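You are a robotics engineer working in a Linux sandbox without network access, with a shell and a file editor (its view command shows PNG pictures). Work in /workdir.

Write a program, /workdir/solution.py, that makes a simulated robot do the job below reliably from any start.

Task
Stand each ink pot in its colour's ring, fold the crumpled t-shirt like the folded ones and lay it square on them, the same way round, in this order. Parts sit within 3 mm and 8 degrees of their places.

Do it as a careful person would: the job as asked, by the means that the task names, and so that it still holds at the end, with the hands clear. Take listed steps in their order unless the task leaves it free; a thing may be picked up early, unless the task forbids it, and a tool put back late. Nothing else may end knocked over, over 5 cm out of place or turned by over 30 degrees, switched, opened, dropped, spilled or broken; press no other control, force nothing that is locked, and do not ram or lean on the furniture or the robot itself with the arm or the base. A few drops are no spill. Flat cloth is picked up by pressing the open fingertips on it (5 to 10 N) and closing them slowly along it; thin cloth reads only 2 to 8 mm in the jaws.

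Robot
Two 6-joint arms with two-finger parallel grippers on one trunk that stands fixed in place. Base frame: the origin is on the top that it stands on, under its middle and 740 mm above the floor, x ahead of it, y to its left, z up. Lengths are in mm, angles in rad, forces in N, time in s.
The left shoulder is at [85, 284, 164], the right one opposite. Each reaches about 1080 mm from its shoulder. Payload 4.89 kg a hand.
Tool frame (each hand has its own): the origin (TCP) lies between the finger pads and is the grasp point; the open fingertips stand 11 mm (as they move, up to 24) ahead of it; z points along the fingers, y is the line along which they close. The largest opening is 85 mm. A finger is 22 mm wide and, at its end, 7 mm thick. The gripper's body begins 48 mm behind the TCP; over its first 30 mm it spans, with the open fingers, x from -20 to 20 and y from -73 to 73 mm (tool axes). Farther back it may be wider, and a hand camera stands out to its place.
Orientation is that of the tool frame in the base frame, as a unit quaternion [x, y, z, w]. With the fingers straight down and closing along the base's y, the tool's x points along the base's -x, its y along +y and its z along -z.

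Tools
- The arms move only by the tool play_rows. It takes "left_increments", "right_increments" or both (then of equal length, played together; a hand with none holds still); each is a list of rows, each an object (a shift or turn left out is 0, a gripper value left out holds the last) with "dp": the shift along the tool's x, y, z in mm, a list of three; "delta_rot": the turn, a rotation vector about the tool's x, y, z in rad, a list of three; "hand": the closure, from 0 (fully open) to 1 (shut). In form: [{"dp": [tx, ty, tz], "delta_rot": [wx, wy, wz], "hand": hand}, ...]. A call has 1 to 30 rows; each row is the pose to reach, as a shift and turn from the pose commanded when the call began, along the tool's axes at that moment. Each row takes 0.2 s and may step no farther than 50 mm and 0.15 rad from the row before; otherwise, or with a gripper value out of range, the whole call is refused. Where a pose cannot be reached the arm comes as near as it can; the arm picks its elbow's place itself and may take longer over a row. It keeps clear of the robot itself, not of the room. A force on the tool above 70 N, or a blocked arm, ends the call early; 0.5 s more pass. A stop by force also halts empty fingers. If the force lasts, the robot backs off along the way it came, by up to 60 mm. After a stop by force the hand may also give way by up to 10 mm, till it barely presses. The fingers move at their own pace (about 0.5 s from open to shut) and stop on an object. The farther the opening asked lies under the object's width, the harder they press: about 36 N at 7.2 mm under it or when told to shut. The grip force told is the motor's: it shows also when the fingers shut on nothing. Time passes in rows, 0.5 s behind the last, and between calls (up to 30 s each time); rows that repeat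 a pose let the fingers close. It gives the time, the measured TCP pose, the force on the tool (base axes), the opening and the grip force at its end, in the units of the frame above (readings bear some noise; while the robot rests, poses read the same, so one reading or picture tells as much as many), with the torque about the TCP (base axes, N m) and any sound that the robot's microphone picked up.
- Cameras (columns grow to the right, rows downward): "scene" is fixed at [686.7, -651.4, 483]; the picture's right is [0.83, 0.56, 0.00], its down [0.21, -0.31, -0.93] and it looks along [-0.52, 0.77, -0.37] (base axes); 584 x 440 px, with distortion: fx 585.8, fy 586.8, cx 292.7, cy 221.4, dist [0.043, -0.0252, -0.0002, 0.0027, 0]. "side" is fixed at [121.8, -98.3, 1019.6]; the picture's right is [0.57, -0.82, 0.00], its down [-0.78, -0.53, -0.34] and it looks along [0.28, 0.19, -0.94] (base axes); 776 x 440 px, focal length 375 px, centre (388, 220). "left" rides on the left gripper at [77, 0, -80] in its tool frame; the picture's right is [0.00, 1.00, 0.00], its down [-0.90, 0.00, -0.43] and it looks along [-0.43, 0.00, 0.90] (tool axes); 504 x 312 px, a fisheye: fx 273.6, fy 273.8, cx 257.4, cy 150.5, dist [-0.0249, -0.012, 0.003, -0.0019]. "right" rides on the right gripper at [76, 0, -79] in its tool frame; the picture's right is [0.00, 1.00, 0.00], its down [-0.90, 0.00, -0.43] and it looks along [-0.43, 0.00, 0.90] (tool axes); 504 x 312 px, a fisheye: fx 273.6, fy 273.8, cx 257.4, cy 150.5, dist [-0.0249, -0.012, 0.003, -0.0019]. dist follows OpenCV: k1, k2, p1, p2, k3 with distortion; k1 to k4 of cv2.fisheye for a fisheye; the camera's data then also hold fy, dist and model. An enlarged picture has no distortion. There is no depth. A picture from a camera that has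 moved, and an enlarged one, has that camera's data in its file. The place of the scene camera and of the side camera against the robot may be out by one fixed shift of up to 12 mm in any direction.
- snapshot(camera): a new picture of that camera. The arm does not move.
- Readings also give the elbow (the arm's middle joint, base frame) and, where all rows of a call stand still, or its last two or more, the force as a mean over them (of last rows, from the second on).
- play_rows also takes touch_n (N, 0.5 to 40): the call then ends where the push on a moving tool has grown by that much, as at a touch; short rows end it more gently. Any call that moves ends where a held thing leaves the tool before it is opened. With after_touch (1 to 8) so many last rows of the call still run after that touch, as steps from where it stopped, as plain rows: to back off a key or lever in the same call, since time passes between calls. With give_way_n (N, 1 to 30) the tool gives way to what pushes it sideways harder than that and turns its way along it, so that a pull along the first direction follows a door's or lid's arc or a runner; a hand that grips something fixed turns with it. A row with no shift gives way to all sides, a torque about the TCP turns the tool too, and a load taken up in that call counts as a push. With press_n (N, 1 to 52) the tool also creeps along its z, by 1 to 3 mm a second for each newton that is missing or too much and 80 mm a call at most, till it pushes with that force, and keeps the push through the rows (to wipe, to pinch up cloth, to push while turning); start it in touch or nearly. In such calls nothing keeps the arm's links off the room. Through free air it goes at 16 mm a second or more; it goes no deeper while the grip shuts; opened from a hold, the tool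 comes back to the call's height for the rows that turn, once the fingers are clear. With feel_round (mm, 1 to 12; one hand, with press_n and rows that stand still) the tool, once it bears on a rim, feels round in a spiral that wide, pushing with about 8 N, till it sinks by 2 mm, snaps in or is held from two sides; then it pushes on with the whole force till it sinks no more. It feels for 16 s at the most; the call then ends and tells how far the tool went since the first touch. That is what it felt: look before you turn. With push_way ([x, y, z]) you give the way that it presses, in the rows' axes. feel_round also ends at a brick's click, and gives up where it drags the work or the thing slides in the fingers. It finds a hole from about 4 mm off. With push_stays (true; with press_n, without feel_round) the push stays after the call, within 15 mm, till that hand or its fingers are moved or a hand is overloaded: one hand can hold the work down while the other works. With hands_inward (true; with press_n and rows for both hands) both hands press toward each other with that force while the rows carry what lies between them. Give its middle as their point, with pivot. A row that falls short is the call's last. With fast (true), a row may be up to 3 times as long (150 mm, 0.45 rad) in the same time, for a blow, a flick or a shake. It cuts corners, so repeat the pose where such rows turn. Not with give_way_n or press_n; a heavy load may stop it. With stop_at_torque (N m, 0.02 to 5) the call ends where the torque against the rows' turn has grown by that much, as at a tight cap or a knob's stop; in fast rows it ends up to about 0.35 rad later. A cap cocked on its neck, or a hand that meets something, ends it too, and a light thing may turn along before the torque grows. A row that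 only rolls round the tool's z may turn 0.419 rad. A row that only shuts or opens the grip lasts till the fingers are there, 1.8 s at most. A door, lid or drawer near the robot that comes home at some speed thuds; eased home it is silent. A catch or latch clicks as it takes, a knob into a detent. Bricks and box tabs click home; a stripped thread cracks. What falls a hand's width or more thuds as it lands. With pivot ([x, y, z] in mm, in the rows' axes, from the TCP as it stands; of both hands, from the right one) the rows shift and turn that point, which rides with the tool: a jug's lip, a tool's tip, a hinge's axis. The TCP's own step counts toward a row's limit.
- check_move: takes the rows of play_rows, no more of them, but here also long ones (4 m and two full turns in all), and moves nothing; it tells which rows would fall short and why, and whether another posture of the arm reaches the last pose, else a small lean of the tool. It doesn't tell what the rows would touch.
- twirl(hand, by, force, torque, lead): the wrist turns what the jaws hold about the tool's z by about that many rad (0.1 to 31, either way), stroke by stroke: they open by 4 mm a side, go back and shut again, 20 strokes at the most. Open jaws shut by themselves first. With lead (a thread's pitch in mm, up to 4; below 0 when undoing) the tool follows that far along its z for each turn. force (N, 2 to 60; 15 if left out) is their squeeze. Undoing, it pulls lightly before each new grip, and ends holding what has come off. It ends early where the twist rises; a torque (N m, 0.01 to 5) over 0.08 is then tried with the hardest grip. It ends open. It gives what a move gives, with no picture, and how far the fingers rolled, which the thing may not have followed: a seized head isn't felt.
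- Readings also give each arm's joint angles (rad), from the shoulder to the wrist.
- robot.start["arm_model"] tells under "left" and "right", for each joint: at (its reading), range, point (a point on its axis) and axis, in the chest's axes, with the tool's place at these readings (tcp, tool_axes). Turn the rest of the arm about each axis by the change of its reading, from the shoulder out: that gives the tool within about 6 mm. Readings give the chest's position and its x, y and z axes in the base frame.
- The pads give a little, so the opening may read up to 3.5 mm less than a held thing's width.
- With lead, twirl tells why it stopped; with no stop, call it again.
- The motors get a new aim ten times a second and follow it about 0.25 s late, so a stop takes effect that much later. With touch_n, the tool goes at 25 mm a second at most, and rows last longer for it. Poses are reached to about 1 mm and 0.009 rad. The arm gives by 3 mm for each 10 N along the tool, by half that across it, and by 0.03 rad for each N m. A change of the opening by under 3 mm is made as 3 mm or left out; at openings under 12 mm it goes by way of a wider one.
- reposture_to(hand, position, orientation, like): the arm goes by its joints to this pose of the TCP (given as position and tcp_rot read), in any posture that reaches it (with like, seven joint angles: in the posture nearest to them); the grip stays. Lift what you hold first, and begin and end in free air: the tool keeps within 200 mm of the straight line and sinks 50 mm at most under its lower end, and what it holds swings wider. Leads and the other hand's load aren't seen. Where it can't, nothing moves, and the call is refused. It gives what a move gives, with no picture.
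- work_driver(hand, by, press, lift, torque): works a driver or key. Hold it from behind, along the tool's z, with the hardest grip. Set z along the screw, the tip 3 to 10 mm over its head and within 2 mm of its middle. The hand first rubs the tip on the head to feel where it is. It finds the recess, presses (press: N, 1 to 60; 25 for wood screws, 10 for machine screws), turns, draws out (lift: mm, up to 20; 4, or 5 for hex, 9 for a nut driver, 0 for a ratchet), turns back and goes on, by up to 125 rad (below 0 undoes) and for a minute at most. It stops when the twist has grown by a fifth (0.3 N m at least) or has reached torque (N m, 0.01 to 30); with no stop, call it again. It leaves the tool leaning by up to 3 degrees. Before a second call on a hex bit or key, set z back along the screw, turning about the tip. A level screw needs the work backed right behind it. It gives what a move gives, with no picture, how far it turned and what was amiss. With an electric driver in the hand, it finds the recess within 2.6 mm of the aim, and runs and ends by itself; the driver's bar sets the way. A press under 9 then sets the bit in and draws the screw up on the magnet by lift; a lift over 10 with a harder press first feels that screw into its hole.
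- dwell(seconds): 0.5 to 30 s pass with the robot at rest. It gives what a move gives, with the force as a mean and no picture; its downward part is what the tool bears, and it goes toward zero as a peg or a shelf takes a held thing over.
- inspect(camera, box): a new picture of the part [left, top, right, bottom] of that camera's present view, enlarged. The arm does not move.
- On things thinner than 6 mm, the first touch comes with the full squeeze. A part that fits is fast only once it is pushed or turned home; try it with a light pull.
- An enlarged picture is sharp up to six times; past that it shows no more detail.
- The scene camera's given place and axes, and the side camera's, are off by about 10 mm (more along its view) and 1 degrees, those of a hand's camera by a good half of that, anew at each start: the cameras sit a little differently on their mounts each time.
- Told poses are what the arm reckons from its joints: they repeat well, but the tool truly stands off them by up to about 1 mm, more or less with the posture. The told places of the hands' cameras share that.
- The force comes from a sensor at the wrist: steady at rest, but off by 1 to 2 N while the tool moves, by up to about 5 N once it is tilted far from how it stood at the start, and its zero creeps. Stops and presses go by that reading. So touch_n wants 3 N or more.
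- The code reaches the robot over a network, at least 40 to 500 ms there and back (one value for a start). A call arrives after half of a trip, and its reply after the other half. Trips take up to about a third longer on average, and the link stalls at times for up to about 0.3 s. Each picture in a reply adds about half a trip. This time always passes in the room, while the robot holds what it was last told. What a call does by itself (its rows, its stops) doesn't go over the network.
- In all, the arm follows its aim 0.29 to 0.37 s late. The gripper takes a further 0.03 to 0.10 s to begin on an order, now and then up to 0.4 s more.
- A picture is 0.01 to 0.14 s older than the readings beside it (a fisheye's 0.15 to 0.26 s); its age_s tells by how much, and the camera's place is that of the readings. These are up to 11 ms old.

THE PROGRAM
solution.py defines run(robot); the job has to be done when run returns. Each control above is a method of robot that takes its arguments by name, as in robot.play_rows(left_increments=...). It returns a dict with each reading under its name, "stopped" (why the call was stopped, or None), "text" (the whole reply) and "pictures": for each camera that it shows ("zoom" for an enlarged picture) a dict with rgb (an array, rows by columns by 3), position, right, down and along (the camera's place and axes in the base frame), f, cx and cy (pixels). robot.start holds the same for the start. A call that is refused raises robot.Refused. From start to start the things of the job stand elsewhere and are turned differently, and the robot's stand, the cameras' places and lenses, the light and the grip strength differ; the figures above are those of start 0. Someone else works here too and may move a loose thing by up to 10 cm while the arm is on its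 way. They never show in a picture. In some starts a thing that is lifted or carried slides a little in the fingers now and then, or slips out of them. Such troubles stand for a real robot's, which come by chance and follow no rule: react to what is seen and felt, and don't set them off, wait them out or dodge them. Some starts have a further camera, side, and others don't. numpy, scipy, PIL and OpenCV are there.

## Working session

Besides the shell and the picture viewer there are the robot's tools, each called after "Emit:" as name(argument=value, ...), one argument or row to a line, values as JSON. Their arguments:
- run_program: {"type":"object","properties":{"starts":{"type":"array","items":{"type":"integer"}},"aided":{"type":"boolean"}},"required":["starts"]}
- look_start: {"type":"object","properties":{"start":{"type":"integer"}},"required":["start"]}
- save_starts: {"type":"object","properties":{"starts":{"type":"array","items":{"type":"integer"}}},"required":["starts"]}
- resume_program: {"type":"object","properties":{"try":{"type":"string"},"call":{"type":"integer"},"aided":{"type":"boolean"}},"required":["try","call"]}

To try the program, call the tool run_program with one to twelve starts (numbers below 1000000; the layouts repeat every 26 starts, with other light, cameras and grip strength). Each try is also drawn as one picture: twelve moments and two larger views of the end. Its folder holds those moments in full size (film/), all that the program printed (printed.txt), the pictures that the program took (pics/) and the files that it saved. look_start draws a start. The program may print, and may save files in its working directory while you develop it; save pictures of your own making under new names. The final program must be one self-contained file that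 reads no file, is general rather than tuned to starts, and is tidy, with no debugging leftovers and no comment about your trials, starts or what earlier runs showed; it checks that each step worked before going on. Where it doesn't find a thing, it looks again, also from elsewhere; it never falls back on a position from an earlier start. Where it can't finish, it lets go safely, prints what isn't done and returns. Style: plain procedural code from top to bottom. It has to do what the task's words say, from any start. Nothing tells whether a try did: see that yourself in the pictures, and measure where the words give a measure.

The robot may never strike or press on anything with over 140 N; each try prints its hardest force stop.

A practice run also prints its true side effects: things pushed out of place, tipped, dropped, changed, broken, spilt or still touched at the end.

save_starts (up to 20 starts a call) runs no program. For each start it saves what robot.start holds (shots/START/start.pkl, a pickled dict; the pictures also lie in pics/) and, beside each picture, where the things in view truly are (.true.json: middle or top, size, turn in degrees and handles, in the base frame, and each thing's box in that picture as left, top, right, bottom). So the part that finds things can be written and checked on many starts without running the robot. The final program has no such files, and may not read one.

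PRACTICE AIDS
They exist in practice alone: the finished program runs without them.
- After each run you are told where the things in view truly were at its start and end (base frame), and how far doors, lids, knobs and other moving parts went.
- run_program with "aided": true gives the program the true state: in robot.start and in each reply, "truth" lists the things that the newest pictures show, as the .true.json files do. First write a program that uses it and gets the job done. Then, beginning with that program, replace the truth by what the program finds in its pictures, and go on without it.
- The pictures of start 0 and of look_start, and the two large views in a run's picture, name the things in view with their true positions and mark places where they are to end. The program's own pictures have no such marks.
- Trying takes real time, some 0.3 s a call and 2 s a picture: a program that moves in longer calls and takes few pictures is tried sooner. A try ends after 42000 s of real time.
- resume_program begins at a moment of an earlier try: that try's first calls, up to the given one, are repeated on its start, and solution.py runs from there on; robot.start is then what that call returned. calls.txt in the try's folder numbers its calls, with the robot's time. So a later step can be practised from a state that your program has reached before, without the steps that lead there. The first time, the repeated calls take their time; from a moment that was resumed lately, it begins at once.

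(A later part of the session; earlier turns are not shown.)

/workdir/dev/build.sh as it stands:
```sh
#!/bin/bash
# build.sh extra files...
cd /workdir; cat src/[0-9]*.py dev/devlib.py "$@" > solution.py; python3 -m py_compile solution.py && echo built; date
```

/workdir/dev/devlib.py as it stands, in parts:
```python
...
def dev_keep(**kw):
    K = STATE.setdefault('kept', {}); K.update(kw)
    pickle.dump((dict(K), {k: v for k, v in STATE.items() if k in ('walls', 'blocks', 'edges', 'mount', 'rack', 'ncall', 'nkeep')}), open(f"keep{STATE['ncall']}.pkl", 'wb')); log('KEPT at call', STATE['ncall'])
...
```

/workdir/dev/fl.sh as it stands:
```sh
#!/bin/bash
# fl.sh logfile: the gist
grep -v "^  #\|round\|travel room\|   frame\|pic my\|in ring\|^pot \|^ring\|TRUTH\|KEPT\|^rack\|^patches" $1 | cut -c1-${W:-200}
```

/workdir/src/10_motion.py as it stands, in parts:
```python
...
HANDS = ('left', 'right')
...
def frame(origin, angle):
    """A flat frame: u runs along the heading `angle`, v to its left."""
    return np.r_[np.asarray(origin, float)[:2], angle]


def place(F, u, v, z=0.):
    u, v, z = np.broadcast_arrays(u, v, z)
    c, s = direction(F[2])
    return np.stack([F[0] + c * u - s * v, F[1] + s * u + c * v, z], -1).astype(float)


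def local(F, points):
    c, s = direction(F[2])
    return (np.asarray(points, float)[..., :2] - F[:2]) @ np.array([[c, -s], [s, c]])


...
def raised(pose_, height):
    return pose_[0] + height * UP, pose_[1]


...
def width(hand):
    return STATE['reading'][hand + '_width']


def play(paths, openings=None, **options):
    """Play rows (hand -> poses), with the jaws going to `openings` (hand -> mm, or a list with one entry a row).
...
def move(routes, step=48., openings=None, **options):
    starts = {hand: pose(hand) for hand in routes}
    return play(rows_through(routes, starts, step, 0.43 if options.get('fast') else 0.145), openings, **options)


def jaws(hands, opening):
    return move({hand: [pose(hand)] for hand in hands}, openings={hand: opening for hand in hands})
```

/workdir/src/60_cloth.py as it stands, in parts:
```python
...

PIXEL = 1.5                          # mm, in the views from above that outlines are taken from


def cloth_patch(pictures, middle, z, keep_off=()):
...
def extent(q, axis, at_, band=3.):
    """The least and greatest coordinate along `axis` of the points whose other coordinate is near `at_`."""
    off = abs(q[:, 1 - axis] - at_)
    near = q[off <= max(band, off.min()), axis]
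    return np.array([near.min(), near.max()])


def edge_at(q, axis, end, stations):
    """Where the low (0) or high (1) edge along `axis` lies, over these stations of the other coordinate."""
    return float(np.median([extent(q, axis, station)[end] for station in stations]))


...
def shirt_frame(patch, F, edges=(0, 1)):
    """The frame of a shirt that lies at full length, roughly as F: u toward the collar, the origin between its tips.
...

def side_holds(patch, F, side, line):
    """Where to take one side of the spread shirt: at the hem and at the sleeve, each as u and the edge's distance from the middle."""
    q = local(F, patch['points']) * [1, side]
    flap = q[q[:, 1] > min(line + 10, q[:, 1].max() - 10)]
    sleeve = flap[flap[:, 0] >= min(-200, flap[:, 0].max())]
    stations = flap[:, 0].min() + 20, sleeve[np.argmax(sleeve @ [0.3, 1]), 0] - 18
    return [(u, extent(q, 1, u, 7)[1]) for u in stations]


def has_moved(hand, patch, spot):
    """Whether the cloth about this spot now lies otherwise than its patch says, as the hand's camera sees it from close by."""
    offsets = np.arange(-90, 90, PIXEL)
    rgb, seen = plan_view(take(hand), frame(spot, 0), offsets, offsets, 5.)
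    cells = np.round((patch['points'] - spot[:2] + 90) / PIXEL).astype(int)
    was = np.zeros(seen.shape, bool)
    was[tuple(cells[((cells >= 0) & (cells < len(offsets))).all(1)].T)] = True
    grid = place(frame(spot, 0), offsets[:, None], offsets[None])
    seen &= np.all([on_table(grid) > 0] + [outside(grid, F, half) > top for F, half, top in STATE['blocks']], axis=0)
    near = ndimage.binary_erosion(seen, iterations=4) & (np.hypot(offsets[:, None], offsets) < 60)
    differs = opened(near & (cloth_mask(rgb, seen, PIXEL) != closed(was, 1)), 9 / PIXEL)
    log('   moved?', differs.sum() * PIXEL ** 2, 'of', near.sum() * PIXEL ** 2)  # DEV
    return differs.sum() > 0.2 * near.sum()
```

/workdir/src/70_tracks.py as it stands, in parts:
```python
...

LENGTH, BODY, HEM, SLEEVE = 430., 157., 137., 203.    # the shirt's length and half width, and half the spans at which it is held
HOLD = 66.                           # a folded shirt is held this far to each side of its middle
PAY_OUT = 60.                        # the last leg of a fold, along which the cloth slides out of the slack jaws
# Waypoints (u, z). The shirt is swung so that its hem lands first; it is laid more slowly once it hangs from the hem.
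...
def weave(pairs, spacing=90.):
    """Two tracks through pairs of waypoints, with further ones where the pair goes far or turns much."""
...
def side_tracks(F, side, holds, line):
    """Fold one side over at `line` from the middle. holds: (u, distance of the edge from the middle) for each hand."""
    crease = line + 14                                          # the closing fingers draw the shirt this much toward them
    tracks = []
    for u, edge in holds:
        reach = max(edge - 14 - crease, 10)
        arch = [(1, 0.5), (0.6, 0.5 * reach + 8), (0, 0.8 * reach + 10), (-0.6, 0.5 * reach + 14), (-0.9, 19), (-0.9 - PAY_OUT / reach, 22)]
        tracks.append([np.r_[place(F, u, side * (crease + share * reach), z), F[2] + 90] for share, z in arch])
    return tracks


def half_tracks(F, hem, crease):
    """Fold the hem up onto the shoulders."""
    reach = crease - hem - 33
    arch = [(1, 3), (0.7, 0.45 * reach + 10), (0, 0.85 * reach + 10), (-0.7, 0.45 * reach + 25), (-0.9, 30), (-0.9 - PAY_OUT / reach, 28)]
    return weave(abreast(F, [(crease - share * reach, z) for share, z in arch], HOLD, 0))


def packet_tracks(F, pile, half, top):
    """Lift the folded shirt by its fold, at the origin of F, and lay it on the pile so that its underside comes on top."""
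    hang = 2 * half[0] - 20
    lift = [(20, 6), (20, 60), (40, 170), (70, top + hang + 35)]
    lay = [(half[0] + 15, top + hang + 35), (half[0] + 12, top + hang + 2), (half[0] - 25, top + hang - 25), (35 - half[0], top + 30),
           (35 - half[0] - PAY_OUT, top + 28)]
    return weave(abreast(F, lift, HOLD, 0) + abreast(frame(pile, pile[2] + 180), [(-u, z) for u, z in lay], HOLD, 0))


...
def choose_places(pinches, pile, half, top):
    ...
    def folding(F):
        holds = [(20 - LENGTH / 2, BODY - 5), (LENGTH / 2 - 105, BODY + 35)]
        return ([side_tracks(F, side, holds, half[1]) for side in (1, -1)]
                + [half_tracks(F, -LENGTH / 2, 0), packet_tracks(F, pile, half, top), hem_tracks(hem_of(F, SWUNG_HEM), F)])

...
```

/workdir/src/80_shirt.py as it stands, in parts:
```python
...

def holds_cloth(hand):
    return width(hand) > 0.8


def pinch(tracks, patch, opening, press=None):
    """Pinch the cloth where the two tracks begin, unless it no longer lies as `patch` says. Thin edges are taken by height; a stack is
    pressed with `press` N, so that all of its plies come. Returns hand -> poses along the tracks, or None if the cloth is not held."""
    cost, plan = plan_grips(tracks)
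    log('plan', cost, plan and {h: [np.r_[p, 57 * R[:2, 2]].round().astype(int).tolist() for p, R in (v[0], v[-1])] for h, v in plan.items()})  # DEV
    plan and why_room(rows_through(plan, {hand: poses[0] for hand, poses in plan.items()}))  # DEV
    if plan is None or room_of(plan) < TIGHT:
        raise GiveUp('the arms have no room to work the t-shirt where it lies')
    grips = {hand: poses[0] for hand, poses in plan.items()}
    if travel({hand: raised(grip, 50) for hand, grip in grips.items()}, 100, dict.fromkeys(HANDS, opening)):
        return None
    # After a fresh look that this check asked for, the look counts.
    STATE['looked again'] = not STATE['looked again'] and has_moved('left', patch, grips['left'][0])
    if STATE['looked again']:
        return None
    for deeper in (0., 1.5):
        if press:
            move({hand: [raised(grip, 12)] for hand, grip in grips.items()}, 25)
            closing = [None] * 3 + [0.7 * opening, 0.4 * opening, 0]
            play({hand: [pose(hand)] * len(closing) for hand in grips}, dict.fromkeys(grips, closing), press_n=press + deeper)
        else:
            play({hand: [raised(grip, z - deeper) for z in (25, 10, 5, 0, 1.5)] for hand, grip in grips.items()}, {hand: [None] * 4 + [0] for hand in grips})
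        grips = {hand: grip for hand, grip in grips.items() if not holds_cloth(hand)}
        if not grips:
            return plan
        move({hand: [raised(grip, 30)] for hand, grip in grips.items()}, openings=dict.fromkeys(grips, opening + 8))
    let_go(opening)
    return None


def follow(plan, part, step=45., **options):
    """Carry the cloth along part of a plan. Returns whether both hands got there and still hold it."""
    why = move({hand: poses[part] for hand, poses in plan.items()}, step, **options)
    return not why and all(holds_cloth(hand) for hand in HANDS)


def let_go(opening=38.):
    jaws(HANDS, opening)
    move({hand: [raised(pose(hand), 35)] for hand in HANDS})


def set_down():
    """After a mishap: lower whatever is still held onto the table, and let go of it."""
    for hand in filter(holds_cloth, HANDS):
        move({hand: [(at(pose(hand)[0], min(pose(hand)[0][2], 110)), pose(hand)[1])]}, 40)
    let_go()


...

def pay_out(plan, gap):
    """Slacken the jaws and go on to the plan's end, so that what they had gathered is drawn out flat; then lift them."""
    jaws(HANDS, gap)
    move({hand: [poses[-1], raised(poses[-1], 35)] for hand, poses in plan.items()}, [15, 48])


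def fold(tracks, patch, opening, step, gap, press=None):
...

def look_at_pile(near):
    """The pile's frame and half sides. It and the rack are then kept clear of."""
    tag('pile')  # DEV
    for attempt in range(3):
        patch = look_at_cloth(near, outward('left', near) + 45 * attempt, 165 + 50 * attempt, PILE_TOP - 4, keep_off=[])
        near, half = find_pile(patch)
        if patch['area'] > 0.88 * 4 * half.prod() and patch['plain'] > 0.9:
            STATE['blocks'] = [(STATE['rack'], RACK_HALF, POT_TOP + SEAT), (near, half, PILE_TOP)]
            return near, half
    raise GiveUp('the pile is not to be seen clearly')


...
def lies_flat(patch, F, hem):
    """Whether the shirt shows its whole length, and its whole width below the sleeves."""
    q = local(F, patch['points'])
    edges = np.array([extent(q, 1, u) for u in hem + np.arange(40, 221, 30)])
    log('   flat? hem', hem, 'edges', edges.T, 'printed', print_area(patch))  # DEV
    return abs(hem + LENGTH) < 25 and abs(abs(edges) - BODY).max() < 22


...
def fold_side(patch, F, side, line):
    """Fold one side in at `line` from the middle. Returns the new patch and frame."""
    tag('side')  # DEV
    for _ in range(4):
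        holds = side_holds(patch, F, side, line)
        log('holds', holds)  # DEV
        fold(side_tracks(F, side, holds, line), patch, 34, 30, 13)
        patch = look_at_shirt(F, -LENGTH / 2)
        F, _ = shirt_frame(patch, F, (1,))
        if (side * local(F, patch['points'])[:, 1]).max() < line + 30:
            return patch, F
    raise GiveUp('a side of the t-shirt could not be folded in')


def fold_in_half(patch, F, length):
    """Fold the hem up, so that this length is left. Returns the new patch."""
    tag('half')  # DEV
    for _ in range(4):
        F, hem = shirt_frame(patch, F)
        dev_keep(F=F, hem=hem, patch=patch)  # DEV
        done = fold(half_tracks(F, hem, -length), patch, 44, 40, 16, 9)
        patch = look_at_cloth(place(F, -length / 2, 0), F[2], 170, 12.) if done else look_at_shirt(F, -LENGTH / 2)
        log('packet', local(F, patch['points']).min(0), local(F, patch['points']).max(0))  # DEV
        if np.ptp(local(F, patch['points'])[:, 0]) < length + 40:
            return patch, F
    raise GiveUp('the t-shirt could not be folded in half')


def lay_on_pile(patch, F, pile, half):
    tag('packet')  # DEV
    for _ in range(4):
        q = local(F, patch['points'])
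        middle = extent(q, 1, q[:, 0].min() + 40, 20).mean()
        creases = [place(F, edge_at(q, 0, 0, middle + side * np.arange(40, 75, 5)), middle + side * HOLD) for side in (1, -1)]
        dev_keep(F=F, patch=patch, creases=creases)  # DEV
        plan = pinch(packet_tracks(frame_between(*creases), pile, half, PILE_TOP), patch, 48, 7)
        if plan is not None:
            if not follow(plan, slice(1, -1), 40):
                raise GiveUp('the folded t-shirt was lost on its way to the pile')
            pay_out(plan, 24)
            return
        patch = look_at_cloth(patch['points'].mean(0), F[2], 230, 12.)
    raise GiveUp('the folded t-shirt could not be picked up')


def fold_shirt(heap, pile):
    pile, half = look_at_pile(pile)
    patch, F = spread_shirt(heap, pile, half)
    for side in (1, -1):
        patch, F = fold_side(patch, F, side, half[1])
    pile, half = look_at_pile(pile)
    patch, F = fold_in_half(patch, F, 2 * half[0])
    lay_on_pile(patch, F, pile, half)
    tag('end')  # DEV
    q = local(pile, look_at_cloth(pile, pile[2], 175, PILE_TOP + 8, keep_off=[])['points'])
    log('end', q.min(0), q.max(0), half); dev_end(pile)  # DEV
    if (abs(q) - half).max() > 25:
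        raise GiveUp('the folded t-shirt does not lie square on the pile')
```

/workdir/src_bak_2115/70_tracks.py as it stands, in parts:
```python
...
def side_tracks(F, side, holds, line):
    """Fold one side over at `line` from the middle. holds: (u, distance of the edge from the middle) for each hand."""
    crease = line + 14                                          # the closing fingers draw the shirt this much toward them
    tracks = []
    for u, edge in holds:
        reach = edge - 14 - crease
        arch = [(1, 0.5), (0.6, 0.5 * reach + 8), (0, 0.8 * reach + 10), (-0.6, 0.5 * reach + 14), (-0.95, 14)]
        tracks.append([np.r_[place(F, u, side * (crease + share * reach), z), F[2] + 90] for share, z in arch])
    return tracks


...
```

View /workdir/view/a.png

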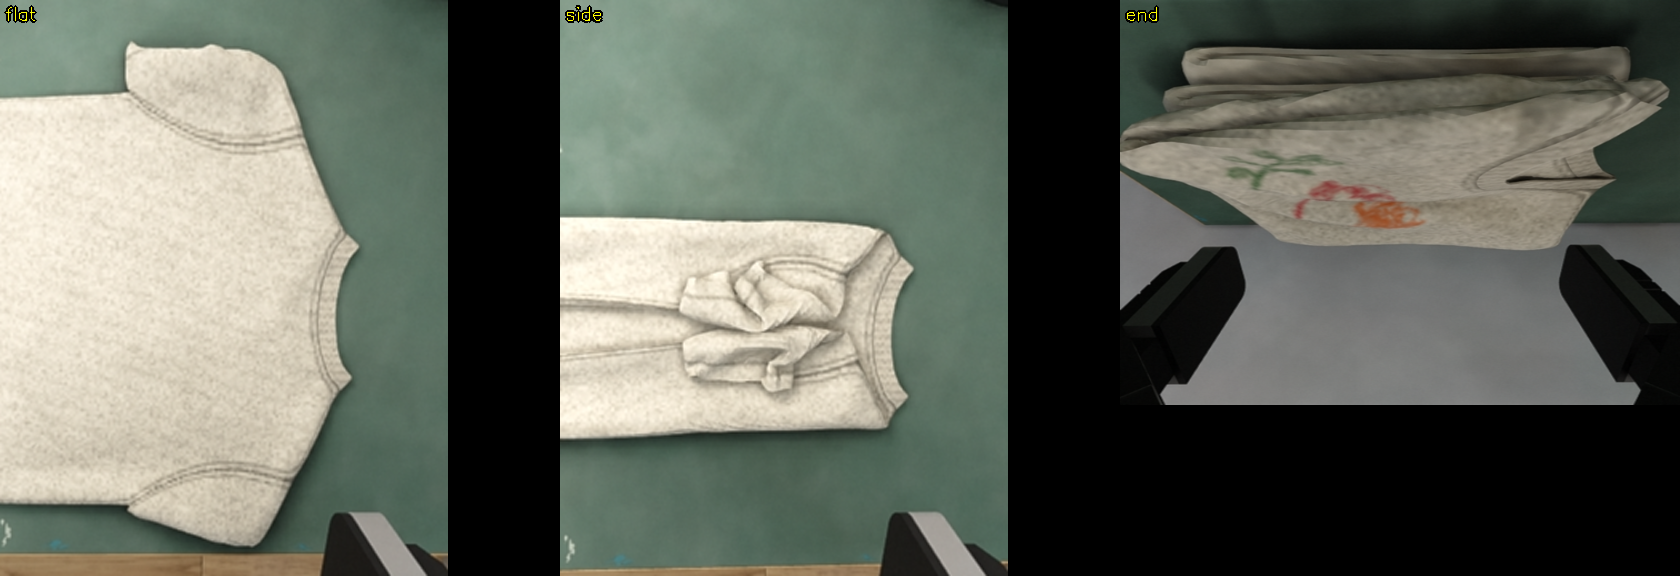

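```bash
cd /workdir; for r in 030_start23 032_start34 032_start29 034_start34; do echo == $r; awk '/_flat call/{f=1} f' runs/$r/log.txt | grep -E "^  #|^plan|^holds|^frame|^packet|^end" | grep -E -A0 "rows=[56] |press|^holds|^frame|^packet|^end" | cut -c1-230; done; echo; tail -30 runs/026*/log.txt | cut -c1-200
```

```text
== 030_start23
frame [333.2, 266.0, 97.1] hem -433.0 tips [[-1.0, 49.5], [1.1, -51.7]] edges [[-138.5, 127.6], [-180.8, 204.7], [-165.8, 167.3], [-159.1, 163.3], [-162.9, 158.3]]
holds [[-421.4, 159.1], [-132.0, 209.8]]
--
  #126 t=313.9 real=2207 rows=5  r:[240, -161, 28] e=1 F=[-0.2, -0.3, 1.0] w=2.5 l:[157, 102, 31] e=3 F=[1.1, -0.1, 6.9] w=3.1  
--
frame [329.2, 261.8, 93.7] hem -436.2 tips [[-5.2, 50.3], [4.8, -51.0]] edges [[-164.0, 93.0], [-188.9, 90.7], [-173.6, 82.2], [-177.7, 78.1], [-182.4, 79.4]]
holds [[-408.7, 182.7], [-81.1, 186.7]]
--
  #134 t=332.6 real=2460 rows=5  r:[524, -135, 27] e=1 F=[-0.5, 0.0, 3.0] w=2.8 l:[507, 192, 27] e=1 F=[-0.8, -1.3, 6.9] w=3.7  
--
frame [341.6, 263.1, 95.0] hem -437.5 tips [[-3.0, 51.5], [3.3, -50.5]] edges [[-88.7, 92.4], [-86.5, 93.1], [-88.3, 89.4], [-89.8, 89.0], [-86.9, 89.7]]
--
  #144 t=360.8 real=2797 rows=5 {'press_n': 7.0} r:[318, -149, 29] e=9 F=[-1.0, -0.3, 7.0] w=3.7 l:[441, -138, 30] e=13 F=[0.5, -0.8, 6.0] w=2.5  
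--
packet [-220.2, -92.4] [-7.2, 92.2]
--
  #155 t=397.5 real=3246 rows=5 {'press_n': 7.0} l:[300, 66, 33] e=8 F=[1.8, -0.2, 5.4] w=5.6 r:[425, 70, 34] e=12 F=[-0.4, 0.3, 7.0] w=7.8  
--
end [-121.6, -102.0] [111.4, 98.0] [109.2, 90.6]
== 032_start34
frame [371.8, 342.2, 89.7] hem -434.2 tips [[-0.3, 51.3], [0.3, -52.4]] edges [[-142.9, 125.6], [-194.2, 198.8], [-160.1, 165.4], [-160.6, 160.4], [-158.0, 154.0]]
holds [[-420.7, 150.9], [-108.1, 200.3]]
--
  #163 t=357.2 real=2285 rows=5  r:[234, -78, 27] e=2 F=[2.2, 1.4, 2.2]  w=2.7 l:[186, 221, 29] e=1 F=[-0.3, -0.3, 4.8]  w=2.7  
--
frame [362.5, 337.6, 89.1] hem -439.5 tips [[-0.3, 51.7], [0.3, -51.7]] edges [[-149.2, 87.9], [-196.8, 89.8], [-164.2, 89.4], [-164.6, 89.0], [-163.3, 90.3]]
holds [[-414.9, 162.0], [-86.9, 199.1]]
--
  #173 t=377.2 real=2485 rows=5  r:[505, -80, 27] e=1 F=[1.8, 1.0, 1.4]  w=3.0 l:[546, 248, 28] e=2 F=[-0.8, -0.3, 5.9]  w=3.4  
--
frame [380.5, 338.3, 90.2] hem -438.7 tips [[0.1, 50.6], [-0.1, -50.5]] edges [[-76.6, 86.9], [-77.9, 90.1], [-79.1, 94.9], [-81.8, 96.7], [-83.0, 95.5]]
--
frame [379.8, 338.3, 89.0] hem -440.3 tips [[-0.9, 49.8], [0.9, -51.2]] edges [[-78.2, 83.9], [-80.7, 87.4], [-83.9, 90.1], [-88.6, 90.0], [-91.7, 86.9]]
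--
  #184 t=408.8 real=2840 rows=5 {'press_n': 7.0} l:[304, -72, 29] e=13 F=[-1.6, 1.0, 6.6] [0.04, 0.04, -0.01] w=0.0 r:[442, -74, 28] e=12 F=[1.4, 0.6, 7.2] [0.09, 0.2, 0.04] w=2.3  
--
  #187 t=414.6 real=3031 rows=5 {'press_n': 8.5} l:[304, -72, 29] e=13 F=[-0.9, -0.6, 8.2] [-0.05, 0.05, -0.01] w=4.2  
--
packet [-216.9, -90.6] [9.8, 101.9]
--
  #197 t=447.4 real=3564 rows=5 {'press_n': 7.0} l:[301, 152, 35] e=10 F=[0.0, -0.1, 6.7] [0.03, 0.02, 0.03] w=8.0 r:[437, 140, 31] e=14 F=[3.2, -1.3, 6.3] [0.12, 0.18, 0.02] w=8.0  
== 032_start29
frame [309.2, -179.8, -90.7] hem -434.3 tips [[0.8, 50.0], [-0.8, -52.0]] edges [[-143.3, 134.2], [-181.5, 195.0], [-160.3, 169.8], [-160.1, 162.5], [-159.7, 152.4]]
holds [[-415.9, 152.1], [-106.7, 196.5]]
--
  #100 t=235.9 real=1893 rows=5  l:[453, 234, 27] e=1 F=[-0.7, 0.1, 4.0]  w=2.9 r:[494, -75, 28] e=2 F=[-1.3, -0.7, 5.5]  w=3.2  
--
frame [319.4, -178.7, -90.7] hem -439.5 tips [[0.2, 51.5], [-0.2, -51.5]] edges [[-147.0, 96.0], [-176.3, 96.8], [-161.1, 100.0], [-159.3, 104.7], [-159.0, 103.6]]
holds [[-417.6, 157.8], [-69.8, 170.0]]
--
  #109 t=260.5 real=2136 rows=5  l:[181, 228, 28] e=0 F=[0.9, -0.3, 1.0]  w=2.9 r:[164, -102, 28] e=1 F=[-0.4, 1.0, 4.0]  w=3.2  
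--
frame [310.4, -177.7, -89.6] hem -438.3 tips [[1.0, 50.8], [-1.0, -50.7]] edges [[-89.5, 96.5], [-101.2, 98.3], [-87.1, 101.9], [-86.6, 111.5], [-86.1, 106.0]]
--
frame [311.1, -177.7, -91.5] hem -438.2 tips [[-0.6, 49.9], [0.6, -51.6]] edges [[-91.7, 94.5], [-105.2, 94.5], [-94.1, 95.0], [-96.7, 101.5], [-98.9, 93.2]]
--
  #120 t=285.1 real=2453 rows=5 {'press_n': 7.0} r:[390, 230, 27] e=19 F=[1.3, -0.4, 10.0] [0.0, -0.11, 0.04] w=2.5 l:[260, 233, 29] e=14 F=[-0.8, -1.4, 7.1] [-0.1, 0.03, 0.02] w=3.2  
--
packet [-225.3, -113.9] [-4.1, 102.3]
--
  #130 t=310.7 real=2794 rows=5 {'press_n': 7.0} l:[384, 22, 33] e=13 F=[1.0, 0.8, 6.1] [-0.05, -0.08, 0.0] w=7.6 r:[246, 25, 36] e=7 F=[-0.5, 0.1, 6.2] [0.04, -0.07, 0.01] w=8.4  
--
end [-118.4, -127.4] [120.2, 105.7] [109.1, 90.7]
== 034_start34

  #15 t=138.1 real=446 rows=15  l:[443, -2, 139] err=67.1 F=[-0.2, -0.5, 1.2] w=34.0 g=0.1 r:[184, 0, 102] err=60.8 F=[0.3, 0.0, 0.4] w=35.6 g=0.0  
  #16 t=140.6 real=492 rows=6  r:[131, 13, 28] err=1.9 F=[0.1, 0.6, 3.2] w=2.8 g=30.9 l:[434, -25, 29] err=1.2 F=[-0.5, -0.6, 2.5] w=6.0 g=15.0  
  #17 t=143.1 real=558 rows=9  r:[135, 83, 37] err=1.4 F=[0.1, 0.1, 0.8] w=2.8 g=31.0 l:[433, 102, 38] err=0.5 F=[-0.6, -0.6, 1.6] w=5.2 g=31.1  
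  #18 t=144.3 real=580 rows=1  l:[433, 102, 38] err=0.2 F=[-0.6, -0.7, 0.5] w=36.0 g=0.1 r:[135, 83, 37] err=0.4 F=[-0.1, -0.1, 0.4] w=36.0 g=0.0  
   travel room 31.5
  #19 t=148.2 real=602 rows=16  l:[485, 138, 414] err=2.1 F=[-0.5, -0.6, 0.7] w=85.2 g=0.1 r:[480, -201, 198] err=2.2 F=[0.3, 0.0, 0.2] w=36.0 g=0.0  
top TRUTH open 0.53 top 33.0 {'centre': [321, 137, 8], 'own_corners': [[110, 85, 20], [98, 203, 26], [435, 184, 13], [417, 80, 15]], 'neck': [518, 152, 2]} {}
widths [189.1, 187.8, 186.3, 184.8, 183.3, 178.7, 174.2, 174.2, 175.8]
plan 28.3
   travel room 13.6
  #21 t=151.6 real=613 rows=12  l:[118, 218, 80] err=3.8 F=[0.0, -0.1, -0.1] w=38.0 g=0.1 r:[134, 80, 74] err=3.2 F=[0.5, -0.4, 0.6] w=38.8 g=0.1  
  #22 t=152.7 real=622 rows=2  l:[121, 217, 39] err=0.4 F=[0.2, -0.1, 0.3] w=38.0 g=0.1 r:[136, 82, 38] err=1.0 F=[0.3, 0.1, 0.9] w=38.8 g=0.0  
  #23 t=155.6 real=692 rows=5 {'press_n': 7} l:[121, 206, 28] err=15.5 F=[0.6, 1.2, 7.0] w=3.2 g=23.8 r:[136, 82, 29] err=9.2 F=[0.1, 1.1, 7.6] w=3.2 g=31.1  
  #24 t=158.1 real=753 rows=17  l:[253, 204, 153] err=232.7 F=[-0.2, -0.8, -0.3] w=2.8 g=23.6 r:[248, 79, 138] err=202.2 F=[-0.1, -0.3, 0.2] w=3.2 g=30.8  
  #25 t=159.4 real=778 rows=1  l:[253, 204, 153] err=0.2 F=[-0.1, -0.6, 0.0] w=36.0 g=0.0 r:[248, 79, 138] err=0.1 F=[0.0, -0.1, 0.3] w=36.4 g=0.0  
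   travel room -22.9
  #26 t=162.4 real=799 rows=11  l:[522, 139, 413] err=3.9 F=[-0.6, -0.6, 0.9] w=84.8 g=0.1 r:[480, -201, 201] err=1.4 F=[-0.2, 0.9, 0.2] w=36.4 g=0.0  
top TRUTH open 0.38 top 82.0 {'centre': [337, 144, 13], 'own_corners': [[218, 138, 22], [225, 198, 50], [429, 182, 13], [405, 81, 18]], 'neck': [511, 147, 2]} {}
packet [-360.0, -97.6] [-7.5, 114.6]
plan 22.3
   travel room 24.9
  #28 t=166.1 real=815 rows=12  l:[204, 216, 81] err=2.8 F=[0.1, -0.4, 0.2] w=48.0 g=0.0 r:[214, 83, 82] err=0.6 F=[-1.0, -1.6, -0.4] w=48.4 g=0.2  
  #29 t=167.0 real=830 rows=1  l:[207, 217, 52] err=0.7 F=[-0.4, -0.5, 0.3] w=48.0 g=0.1 r:[214, 83, 55] err=0.7 F=[-1.3, -0.8, -0.2] w=48.4 g=0.1  
  #30 t=171.7 real=949 rows=5 {'press_n': 7} l:[207, 216, 35] err=17.1 F=[0.2, -1.3, 7.0] w=3.2 g=31.2 r:[214, 98, 33] err=26.5 F=[-0.4, -2.0, 4.1] w=1.6 g=30.6  
  #31 t=175.6 real=1035 rows=15  l:[94, 191, 274] err=1.4 F=[-0.1, -0.3, 0.3] w=2.8 g=30.9 r:[94, 55, 273] err=2.6 F=[0.3, -0.6, -0.1] w=1.6 g=31.1  
  #33 t=178.6 real=1106 rows=11  l:[316, 180, 45] err=1.3 F=[-0.4, -0.8, 0.2] w=2.8 g=30.1 r:[333, 49, 47] err=0.7 F=[-1.1, -0.6, -1.0] w=1.6 g=31.0  
  #34 t=180.4 real=1138 rows=1  l:[316, 180, 45] err=0.2 F=[0.0, -0.4, 0.2] w=44.0 g=0.0 r:[333, 49, 47] err=0.2 F=[-1.1, -0.3, -0.9] w=43.6 g=0.1  
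   travel room 16.9
  #35 t=183.7 real=1172 rows=13  l:[485, 140, 415] err=0.5 F=[-0.8, -0.7, 0.9] w=84.8 g=0.1 r:[480, -200, 199] err=0.7 F=[0.1, 0.1, 0.1] w=43.6 g=0.1  
top TRUTH open 0.27 top 55.0 {'centre': [226, 105, 15], 'own_corners': [[336, 95, 28], [347, 162, 16], [241, 140, 9], [233, 42, 10]], 'neck': [320, 105, 2]} {}
```

```bash
cd /workdir; cp -r src src_bak_2250; python3 - <<'E'
import re
p='src/80_shirt.py'; s=open(p).read()
s=s.replace('''def holds_cloth(hand):
    return width(hand) > 0.8


def pinch(tracks, patch, opening, press=None):
    """Pinch the cloth where the two tracks begin, unless it no longer lies as `patch` says. Thin edges are taken by height; a stack is
    pressed with `press` N, so that all of its plies come. Returns hand -> poses along the tracks, or None if the cloth is not held."""
''','''def holds_cloth(hand):
    return width(hand) > 0.8


def pinch(tracks, patch, opening, thickness=0.8):
    """Pinch the cloth's edge where the two tracks begin, unless it no longer lies as `patch` says. A hand that gets less than
    `thickness` tries again, deeper. Returns hand -> poses along the tracks, or None if the cloth is not held."""
''')
a=s.index("    for deeper in (0., 1.5):"); b=s.index("def follow(")
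s=s[:a]+'''    for deeper in (0., 1.5):
        play({hand: [raised(grip, z - deeper) for z in (25, 10, 5, 0, 1.5)] for hand, grip in grips.items()}, {hand: [None] * 4 + [0] for hand in grips})
        grips = {hand: grip for hand, grip in grips.items() if width(hand) <= (0.8 if deeper else thickness)}
        if not grips:
            return plan
        move({hand: [raised(grip, 3), raised(grip, 30)] for hand, grip in grips.items()}, openings=dict.fromkeys(grips, opening + 8))
    let_go(opening)
    return None


'''+s[b:]
a=s.index("def pay_out("); b=s.index("def look_at_pile(")
s=s[:a]+'''def pay_out(plan, opening):
    """Open the jaws and go on to the plan's end, so that the edge that stood between them is laid flat; then lift them."""
    jaws(HANDS, opening)
    move({hand: [poses[-1], raised(poses[-1], 35)] for hand, poses in plan.items()}, [18, 48])


'''+s[b:]
s=s.replace('''        fold(side_tracks(F, side, holds, line), patch, 34, 30, 13)
''','''        plan = pinch(side_tracks(F, side, holds, line), patch, 34)
        if plan is not None:
            let_go(34) if follow(plan, slice(1, None), 30) else set_down()
''')
s=s.replace('''        done = fold(half_tracks(F, hem, -length), patch, 44, 40, 16, 9)
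''','''        q = local(F, patch['points'])
        plan = pinch(half_tracks(F, [edge_at(q, 0, 0, side * np.arange(HOLD - 10, HOLD + 6, 3)) for side in (1, -1)], length), patch, 40)
        done = plan is not None and follow(plan, slice(1, -1), 40)
        pay_out(plan, 26) if done else set_down()
''')
s=s.replace("        F, hem = shirt_frame(patch, F)\n        dev_keep(F=F, hem=hem, patch=patch)  # DEV","        F, _ = shirt_frame(patch, F)\n        dev_keep(F=F, patch=patch)  # DEV")
s=s.replace("patch, 48, 7)","patch, 48, 6)").replace("pay_out(plan, 24)","pay_out(plan, 34)")
s=s.replace("fold_side(patch, F, side, half[1])","fold_side(patch, F, side, half[1] - 2)").replace("fold_in_half(patch, F, 2 * half[0])","fold_in_half(patch, F, 2 * half[0] + 7)")
open(p,'w').write(s)

p='src/70_tracks.py'; s=open(p).read()
s=s.replace("PAY_OUT = 60.                        # the last leg of a fold, along which the cloth slides out of the slack jaws","PAY_OUT = 50.                        # the last leg of a fold, along which the open jaws lay the edge flat")
s=s.replace("(-0.6, 0.5 * reach + 14), (-0.9, 19), (-0.9 - PAY_OUT / reach, 22)]","(-0.6, 0.5 * reach + 14), (-0.95, 14)]")
a=s.index("def half_tracks("); b=s.index("def packet_tracks(")
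s=s[:a]+'''def half_tracks(F, hems, length):
    """Fold the hem up onto the shoulders, so that this length is left. hems: the u of its edge at the left and the right hand."""
    crease, tracks = -length - 10, []                           # the closing fingers draw the shirt toward them
    for side, hem in zip((1, -1), hems):
        reach = crease - hem - 15
        arch = [(1, 1), (0.7, 0.45 * reach + 10), (0, 0.85 * reach + 10), (-0.7, 0.45 * reach + 25), (-0.95, 28), (-0.95 - PAY_OUT / reach, 28)]
        tracks.append([np.r_[place(F, crease - share * reach, side * HOLD, z), F[2]] for share, z in arch])
    return weave(list(zip(*tracks)))


'''+s[b:]
s=s.replace("lift = [(20, 6), (20, 60)","lift = [(17, 3), (20, 60)")
s=s.replace('''(half[0] - 25, top + hang - 25), (35 - half[0], top + 30),
           (35 - half[0] - PAY_OUT, top + 28)]''','''(half[0] - 25, top + hang - 25), (26 - half[0], top + 26),
           (26 - half[0] - PAY_OUT, top + 28)]''')
s=s.replace("holds = [(20 - LENGTH / 2, BODY - 5), (LENGTH / 2 - 105, BODY + 35)]","holds = [(20 - LENGTH / 2, BODY - 5), (LENGTH / 2 - CUFF, BODY + 35)]")
s=s.replace("half_tracks(F, -LENGTH / 2, 0)","half_tracks(frame(place(F, LENGTH / 2, 0), F[2]), [-LENGTH - 8] * 2, 2 * half[0])")
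open(p,'w').write(s)

p='src/60_cloth.py'; s=open(p).read()
a=s.index("def side_holds("); b=s.index("def has_moved(")
s=s[:a]+'''def side_holds(patch, F, side, line):
    """Where to take one side of the spread shirt: at the hem and at the cuff, each as u and the edge's distance from the middle."""
    q = local(F, patch['points']) * [1, side]
    flap = q[q[:, 1] > min(line + 10, q[:, 1].max() - 10)]
    return [(u, extent(q, 1, u, 7)[1]) for u in (min(flap[:, 0].min() + 20, -LENGTH + 60), -CUFF)]


'''+s[b:]
s=s.replace("PIXEL = 1.5                          # mm, in the views from above that outlines are taken from\n","""PIXEL = 1.5                          # mm, in the views from above that outlines are taken from
LENGTH, BODY, CUFF = 430., 157., 110.    # the shirt's length and half width, and how far below the collar the cuffs begin
""")
open(p,'w').write(s)
p='src/70_tracks.py'; s=open(p).read()
s=s.replace("LENGTH, BODY, HEM, SLEEVE = 430., 157., 137., 203.    # the shirt's length and half width, and half the spans at which it is held","HEM, SLEEVE = 137., 203.             # half the spans at which the shirt is held by its hem and by its sleeves")
open(p,'w').write(s)
E
cat dev/fake.py; grep -n "press_n" src/*.py
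```

```text
"""Kinematic stand-in for the robot with drawn pictures: checks row limits and reports low clearances."""
import pickle, json, sys, os, numpy as np, cv2, time
from scipy.spatial.transform import Rotation
COL = dict(black=(45, 45, 45), teal=(25, 150, 160), green=(70, 160, 50), orange=(235, 130, 50), red=(200, 30, 25))
class Refused(Exception): pass
class Fake:
    Refused = Refused
    def __init__(s, n, M):
        s.M = M; s.start = pickle.load(open(f'/workdir/shots/{n%26}/start.pkl', 'rb')); T = {}; globals().update({k: M[k] for k in 'place frame local direction heading project rays at'.split()})
        for c in s.start['pictures']:
            for t in json.load(open(f'/workdir/shots/{n%26}/pics/000_{c}.true.json'))['things']: T[t['name']] = t
        s.start['truth'] = list(T.values()); s.r = {k: v for k, v in s.start.items() if k != 'pictures'}; s.T = M['table_frame'](n); s.r['stopped'] = None; s.r['text'] = ''
        s.pots = {c: at(T[c + ' ink pot']['centre'] if c + ' ink pot' in T else place(s.T, 250 + 50 * k, -60), 0) for k, c in enumerate(COL)}; s.held = {}; s.stage = 0; s.cloth = set()
        t = T.get('crumpled cream t-shirt'); oc = t and np.array(t['own_corners'])
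        s.shirt = place(frame(t['centre'], heading(oc[3] - oc[2])) if t else frame(place(s.T, 307, 216), s.T[2] - 65), *np.load('/workdir/dev/heap.npy').T, 8)
    def pose(s, h): return np.array(s.r[h + '_position']), Rotation.from_quat(s.r[h + '_tcp_rot']).as_matrix()
    def shape(s, F, half_l, half_r, z=4): s.shirt = place(F, *np.array(half_l + [(u, -v) for u, v in half_r[::-1]], float).T, z)
    def release(s):
        tips = [s.pose(h)[0] + 24 * s.pose(h)[1][:, 2] for h in ('left', 'right')]; s.stage += 1; K = s.M['STATE']['kept']
        full = [(-430, 0), (-430, 150), (-170, 157), (-130, 198), (-70, 190), (-12, 90), (0, 57), (-12, 0)]; strip = [(-430, 0), (-430, 91), (-12, 91), (0, 57), (-12, 0)]; pk = [(-219, 0), (-219, 91)] + strip[2:]
        F = frame(place(K['flat'], 215, 0), K['flat'][2])
        if s.stage == 1: s.shape(K['swung'], *[[(-140, 0), (-140, 150), (60, 160), (100, 215), (135, 210), (135, 0)]] * 2)
        if s.stage in (2, 3, 4, 5): s.shape(F, *[(full, full), (strip, full), (strip, strip), (pk, pk)][s.stage - 2])
        if s.stage == 6: s.shape(frame(place(K['pile'], 110, 0), K['pile'][2]), pk, pk, 52)
    def play_rows(s, left_increments=None, right_increments=None, **o):
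        M = s.M; r = s.r = dict(s.r); lim = 3 if o.get('fast') else 1; P = {}; r['stopped'] = None; had = len(s.cloth)
        for h, rows in (('left', left_increments), ('right', right_increments)):
            if not rows: continue
            p0, R0 = s.pose(h); P[h] = [(p0, R0)]
            assert len(rows) <= 30
            for w in rows:
                p, R = p0 + R0 @ w['dp'], R0 @ Rotation.from_rotvec(w['delta_rot']).as_matrix()
                assert np.linalg.norm(p - P[h][-1][0]) <= 50*lim and M['angle_between'](R, P[h][-1][1]) <= .15*lim, 'step'
                if h in s.held and p[2] < 47 and o.get('touch_n'): p[2] = 47; r['stopped'] = 'touch'
                P[h].append((p, R))
                if h in s.held: s.pots[s.held[h]] = p - [0, 0, 42]
                if 'hand' in w:
                    r[h+'_width'] = 85*(1-w['hand']); near = [c for c, q in s.pots.items() if np.linalg.norm(q + [0, 0, 42] - p) < 8]
                    if w['hand'] < 1: s.held.pop(h, 0); s.cloth.discard(h)
                    elif near: s.held[h] = near[0]; r[h+'_width'] = 31.6
                    else: s.cloth.add(h); r[h+'_width'] = 2.8
            r[h+'_position'] = p.tolist(); r[h+'_tcp_rot'] = Rotation.from_matrix(R).as_quat().tolist()
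        if had and not s.cloth: s.release()
        n = max(map(len, P.values())); keep = M['STATE']['walls']; M['true_room'](); room = M['room_along']({h: P[h][1:] for h in P}); M['STATE']['walls'] = keep
        if room < 8: print('   LOW', M['START'], 'call', M['STATE'].get('ncall', 0)+1, round(room), M['STATE'].get('tag'))
        r['time_s'] = round(r['time_s'] + .2*(n-1) + .7, 1)
        return r
    def draw(s, pic, w, h):
        k = 2; big = dict(pic, f=pic['f'] * k, fy=pic.get('fy', pic['f']) * k, cx=pic['cx'] * k + .5, cy=pic['cy'] * k + .5); e = pic['position']
        d = rays(big, np.dstack(np.meshgrid(np.arange(w * k), np.arange(h * k)))); q = local(s.T, e + d * (-e[2] / np.minimum(d[..., 2:], -1e-3)))
        im = np.zeros((h * k, w * k, 3), np.uint8); im[:] = (105, 130, 115); im[q[..., 0] > 570] = (170, 125, 85); im[(q[..., 0] < -235) | (q[..., 1] > 825)] = (175, 175, 180)
        def fill(P, c, hull=False):
            if ((P - e) @ pic['along']).min() < 5: return
            P = np.vstack([np.linspace(a, b, 6) for a, b in zip(P, np.roll(P, -1, 0))]); px = np.round(project(big, P) * 16).astype(np.int32)
            cv2.fillPoly(im, [cv2.convexHull(px) if hull else px], c, shift=4)
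        circle = lambda p, r, z: place(frame(p, 0), *(r * direction(np.arange(0, 360, 10))).T, z)
        fill(place(s.T, [237, 517, 517, 237], [-207, -207, -143, -143], 19), (235, 210, 165))
        for n, c in enumerate(COL.values()): fill(circle(place(s.T, 269 + 54 * n, -175), 23.7, 19), c); fill(circle(place(s.T, 269 + 54 * n, -175), 17.5, 19), (150, 110, 70))
        fill(place(frame(place(s.T, 362, 615), s.T[2] + 181), [-110, -110, 98, 110, 98, 110, 98], [-91, 91, 91, 57, 0, -57, -91], 40), (215, 208, 195)); fill(circle(place(s.T, 402, 615), 10, 42), (200, 60, 60))
        fill(s.shirt, (218, 211, 198))
        for c, p in sorted(s.pots.items(), key=lambda t: -np.linalg.norm(t[1] - e)):
            fill(np.vstack([circle(p, 16, 19 if 4 < p[2] < 19 else p[2]), circle(p, 15.3, p[2] + 49)]), tuple(int(.8 * v) for v in COL[c]), True); fill(circle(p, 15.3, p[2] + 49), COL[c])
        return dict(pic, rgb=cv2.resize(im, (w, h), interpolation=cv2.INTER_AREA))
    def camera(s, h):
        p, R = s.pose(h); a = np.radians(25.5)
        return dict(s.start['pictures'][h], position=p + R @ [77, 0, -80], right=R[:, 1], down=R @ [-np.cos(a), 0, -np.sin(a)], along=R @ [-np.sin(a), 0, np.cos(a)])
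    def snapshot(s, camera): return {'pictures': {camera: s.draw(s.camera(camera), 504, 312) if camera in ('left', 'right') else s.start['pictures']['scene']}}
    def inspect(s, camera, box):
        c = s.camera(camera); assert 0 <= box[0] < box[2] <= 504 and 0 <= box[1] < box[3] <= 312
        a = rays(c, np.array([box[0] + box[2], box[1] + box[3]]) / 2); dn = np.cross(a, c['right']); dn /= np.linalg.norm(dn)
        return {'pictures': {'zoom': s.draw(dict(position=c['position'], along=a, down=dn, right=np.cross(dn, a), cx=252, cy=252, f=252 / np.tan((box[2] - box[0]) / 2 / c['f'])), 504, 504)}}
if __name__ == '__main__':
    for n in map(int, sys.argv[1:]):
        d = f'/tmp/fake_start{n}'; os.system(f'rm -rf {d}; mkdir -p {d}'); os.chdir(d); t0 = time.time()
        M = {}; exec(compile(open('/workdir/solution.py').read(), 'solution.py', 'exec'), M); f = Fake(n, M)
        M['run'](f); print(n, 'time', f.r['time_s'], 'stage', f.stage, 'cpu', round(time.time() - t0), flush=True)
src/10_motion.py:112:        if 'press_n' not in options and any(np.linalg.norm(a[0] - b[0]) > 10 or angle_between(a[1], b[1]) > 0.08 for a, b in ends):
```

```bash
cd /workdir; export OMP_NUM_THREADS=1; sed -i "s/if 'press_n' not in options and any(/if any(/" src/10_motion.py; sed -i "s/r\[h+'_width'\] = 2.8/r[h+'_width'] = 8. if s.stage == 5 else 2.8/" dev/fake.py; dev/build.sh; nproc; for n in 5 9 6 22; do (timeout 400 python3 dev/fake.py $n > /tmp/f$n.txt 2>&1 &) ; done; sleep 100; tail -n 8 /tmp/f5.txt /tmp/f9.txt /tmp/f6.txt /tmp/f22.txt
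```

```text
built
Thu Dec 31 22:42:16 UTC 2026
1
==> /tmp/f5.txt <==

==> /tmp/f9.txt <==

==> /tmp/f6.txt <==

==> /tmp/f22.txt <==
   LOW 22 call 99 4 side
Done: the ink pots stand in their rings, and the t-shirt lies folded on the pile.
22 time 296.7 stage 6 cpu 88
```

```bash
sleep 75; tail -n 8 /tmp/f5.txt /tmp/f9.txt /tmp/f6.txt; cd /workdir; dev/fl.sh /tmp/fake_start9/log.txt | tail -32
```

```text
==> /tmp/f5.txt <==
Done: the ink pots stand in their rings, and the t-shirt lies folded on the pile.
5 time 273.4 stage 6 cpu 100

==> /tmp/f9.txt <==
Done: the ink pots stand in their rings, and the t-shirt lies folded on the pile.
9 time 243.2 stage 6 cpu 147

==> /tmp/f6.txt <==
Done: the ink pots stand in their rings, and the t-shirt lies folded on the pile.
6 time 237.3 stage 6 cpu 117
   moved? 0.0 of 9060.8
look left 4.9 [924.8, 100.0]
plan 23.7 {'left': [[528, 354, 24, 0, 0], [541, 477, 40, -9, -3]], 'right': [[320, 179, 24, 0, 0], [289, 378, 40, -23, 7]]}
   moved? 0.0 of 8273.2
look left 2.9 [1352.7, 99.1]
frame [548.1, 44.2, -70.0] hem -429.1 tips [[-0.1, 53.4], [0.1, -53.4]] edges [[-143.1, 145.9], [-194.2, 194.5], [-156.4, 156.3], [-153.6, 153.8], [-151.7, 151.6]]
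   flat? hem -429.1 edges [[-151.7, -151.9, -153.2, -153.6, -154.4, -155.3, -156.1], [151.6, 152.2, 153.2, 153.8, 154.4, 155.1, 156.1]] printed 0.0
holds [[-409.1, 151.0], [-110.0, 196.3]]
plan 0.0 {'left': [[537, 476, 24, 0, 0], [476, 453, 38, 0, 0]], 'right': [[682, 210, 24, 0, 0], [538, 158, 38, 0, 0]]}
   moved? 4538.2 of 6959.2
look left 2.9 [1353.5, 99.4]
frame [549.1, 44.6, -68.4] hem -429.3 tips [[1.6, 54.5], [-1.6, -52.1]] edges [[-135.8, 153.0], [-190.9, 197.9], [-150.9, 162.2], [-145.5, 162.0], [-140.5, 162.3]]
holds [[-406.7, 160.9], [-110.0, 198.9]]
plan 0.0 {'left': [[536, 477, 24, 0, 0], [458, 446, 38, 0, 0]], 'right': [[681, 215, 24, 0, 0], [534, 157, 38, 0, 0]]}
look left 3.0 [1065.8, 100.0]
frame [547.7, 44.0, -69.9] hem -429.0 tips [[-0.2, 52.4], [0.3, -54.3]] edges [[-144.1, 90.6], [-195.2, 90.5], [-156.7, 91.0], [-154.4, 91.4], [-151.3, 91.2]]
holds [[-409.7, 149.8], [-110.0, 196.1]]
plan 67.3 {'left': [[285, 366, 25, -14, 38], [347, 398, 40, -20, 13]], 'right': [[340, 81, 26, -3, 9], [484, 133, 40, -3, 9]]}
   moved? 0.0 of 2704.5
look left 2.9 [777.5, 100.0]
frame [547.4, 43.9, -69.9] hem -429.0 tips [[0.2, 53.7], [-0.2, -53.7]] edges [[-90.8, 91.8], [-90.6, 92.2], [-90.1, 92.7], [-89.9, 92.8], [-89.6, 92.6]]
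look left 6.0 [395.8, 100.0]
pile [762.2, 462.0, 136.0] [220.9, 183.7] scoops [8.4, -0.0] votes x10 26.6
frame [547.2, 43.9, -70.2] hem -428.9 tips [[-0.0, 53.2], [0.1, -54.1]] edges [[-91.1, 91.5], [-91.1, 91.7], [-91.0, 91.7], [-91.4, 91.4], [-91.4, 90.8]]
plan 94.3 {'left': [[481, 460, 27, -28, -10], [608, 94, 54, -13, -20]], 'right': [[345, 411, 25, 0, 0], [480, 35, 51, -5, 14]]}
   moved? 0.0 of 5109.8
look left 14.0 [373.8, 100.0]
packet [-216.1, -89.2] [-1.2, 90.2]
plan 121.8 {'left': [[546, 255, 29, -9, -3], [905, 416, 94, 0, 0]], 'right': [[410, 208, 29, 19, 0], [801, 308, 94, 29, 30]]}
   moved? 0.0 of 10392.8
look left 3.2 [395.1, 100.0]
end [-110.2, -91.9] [110.4, 92.0] [110.5, 91.8]
```

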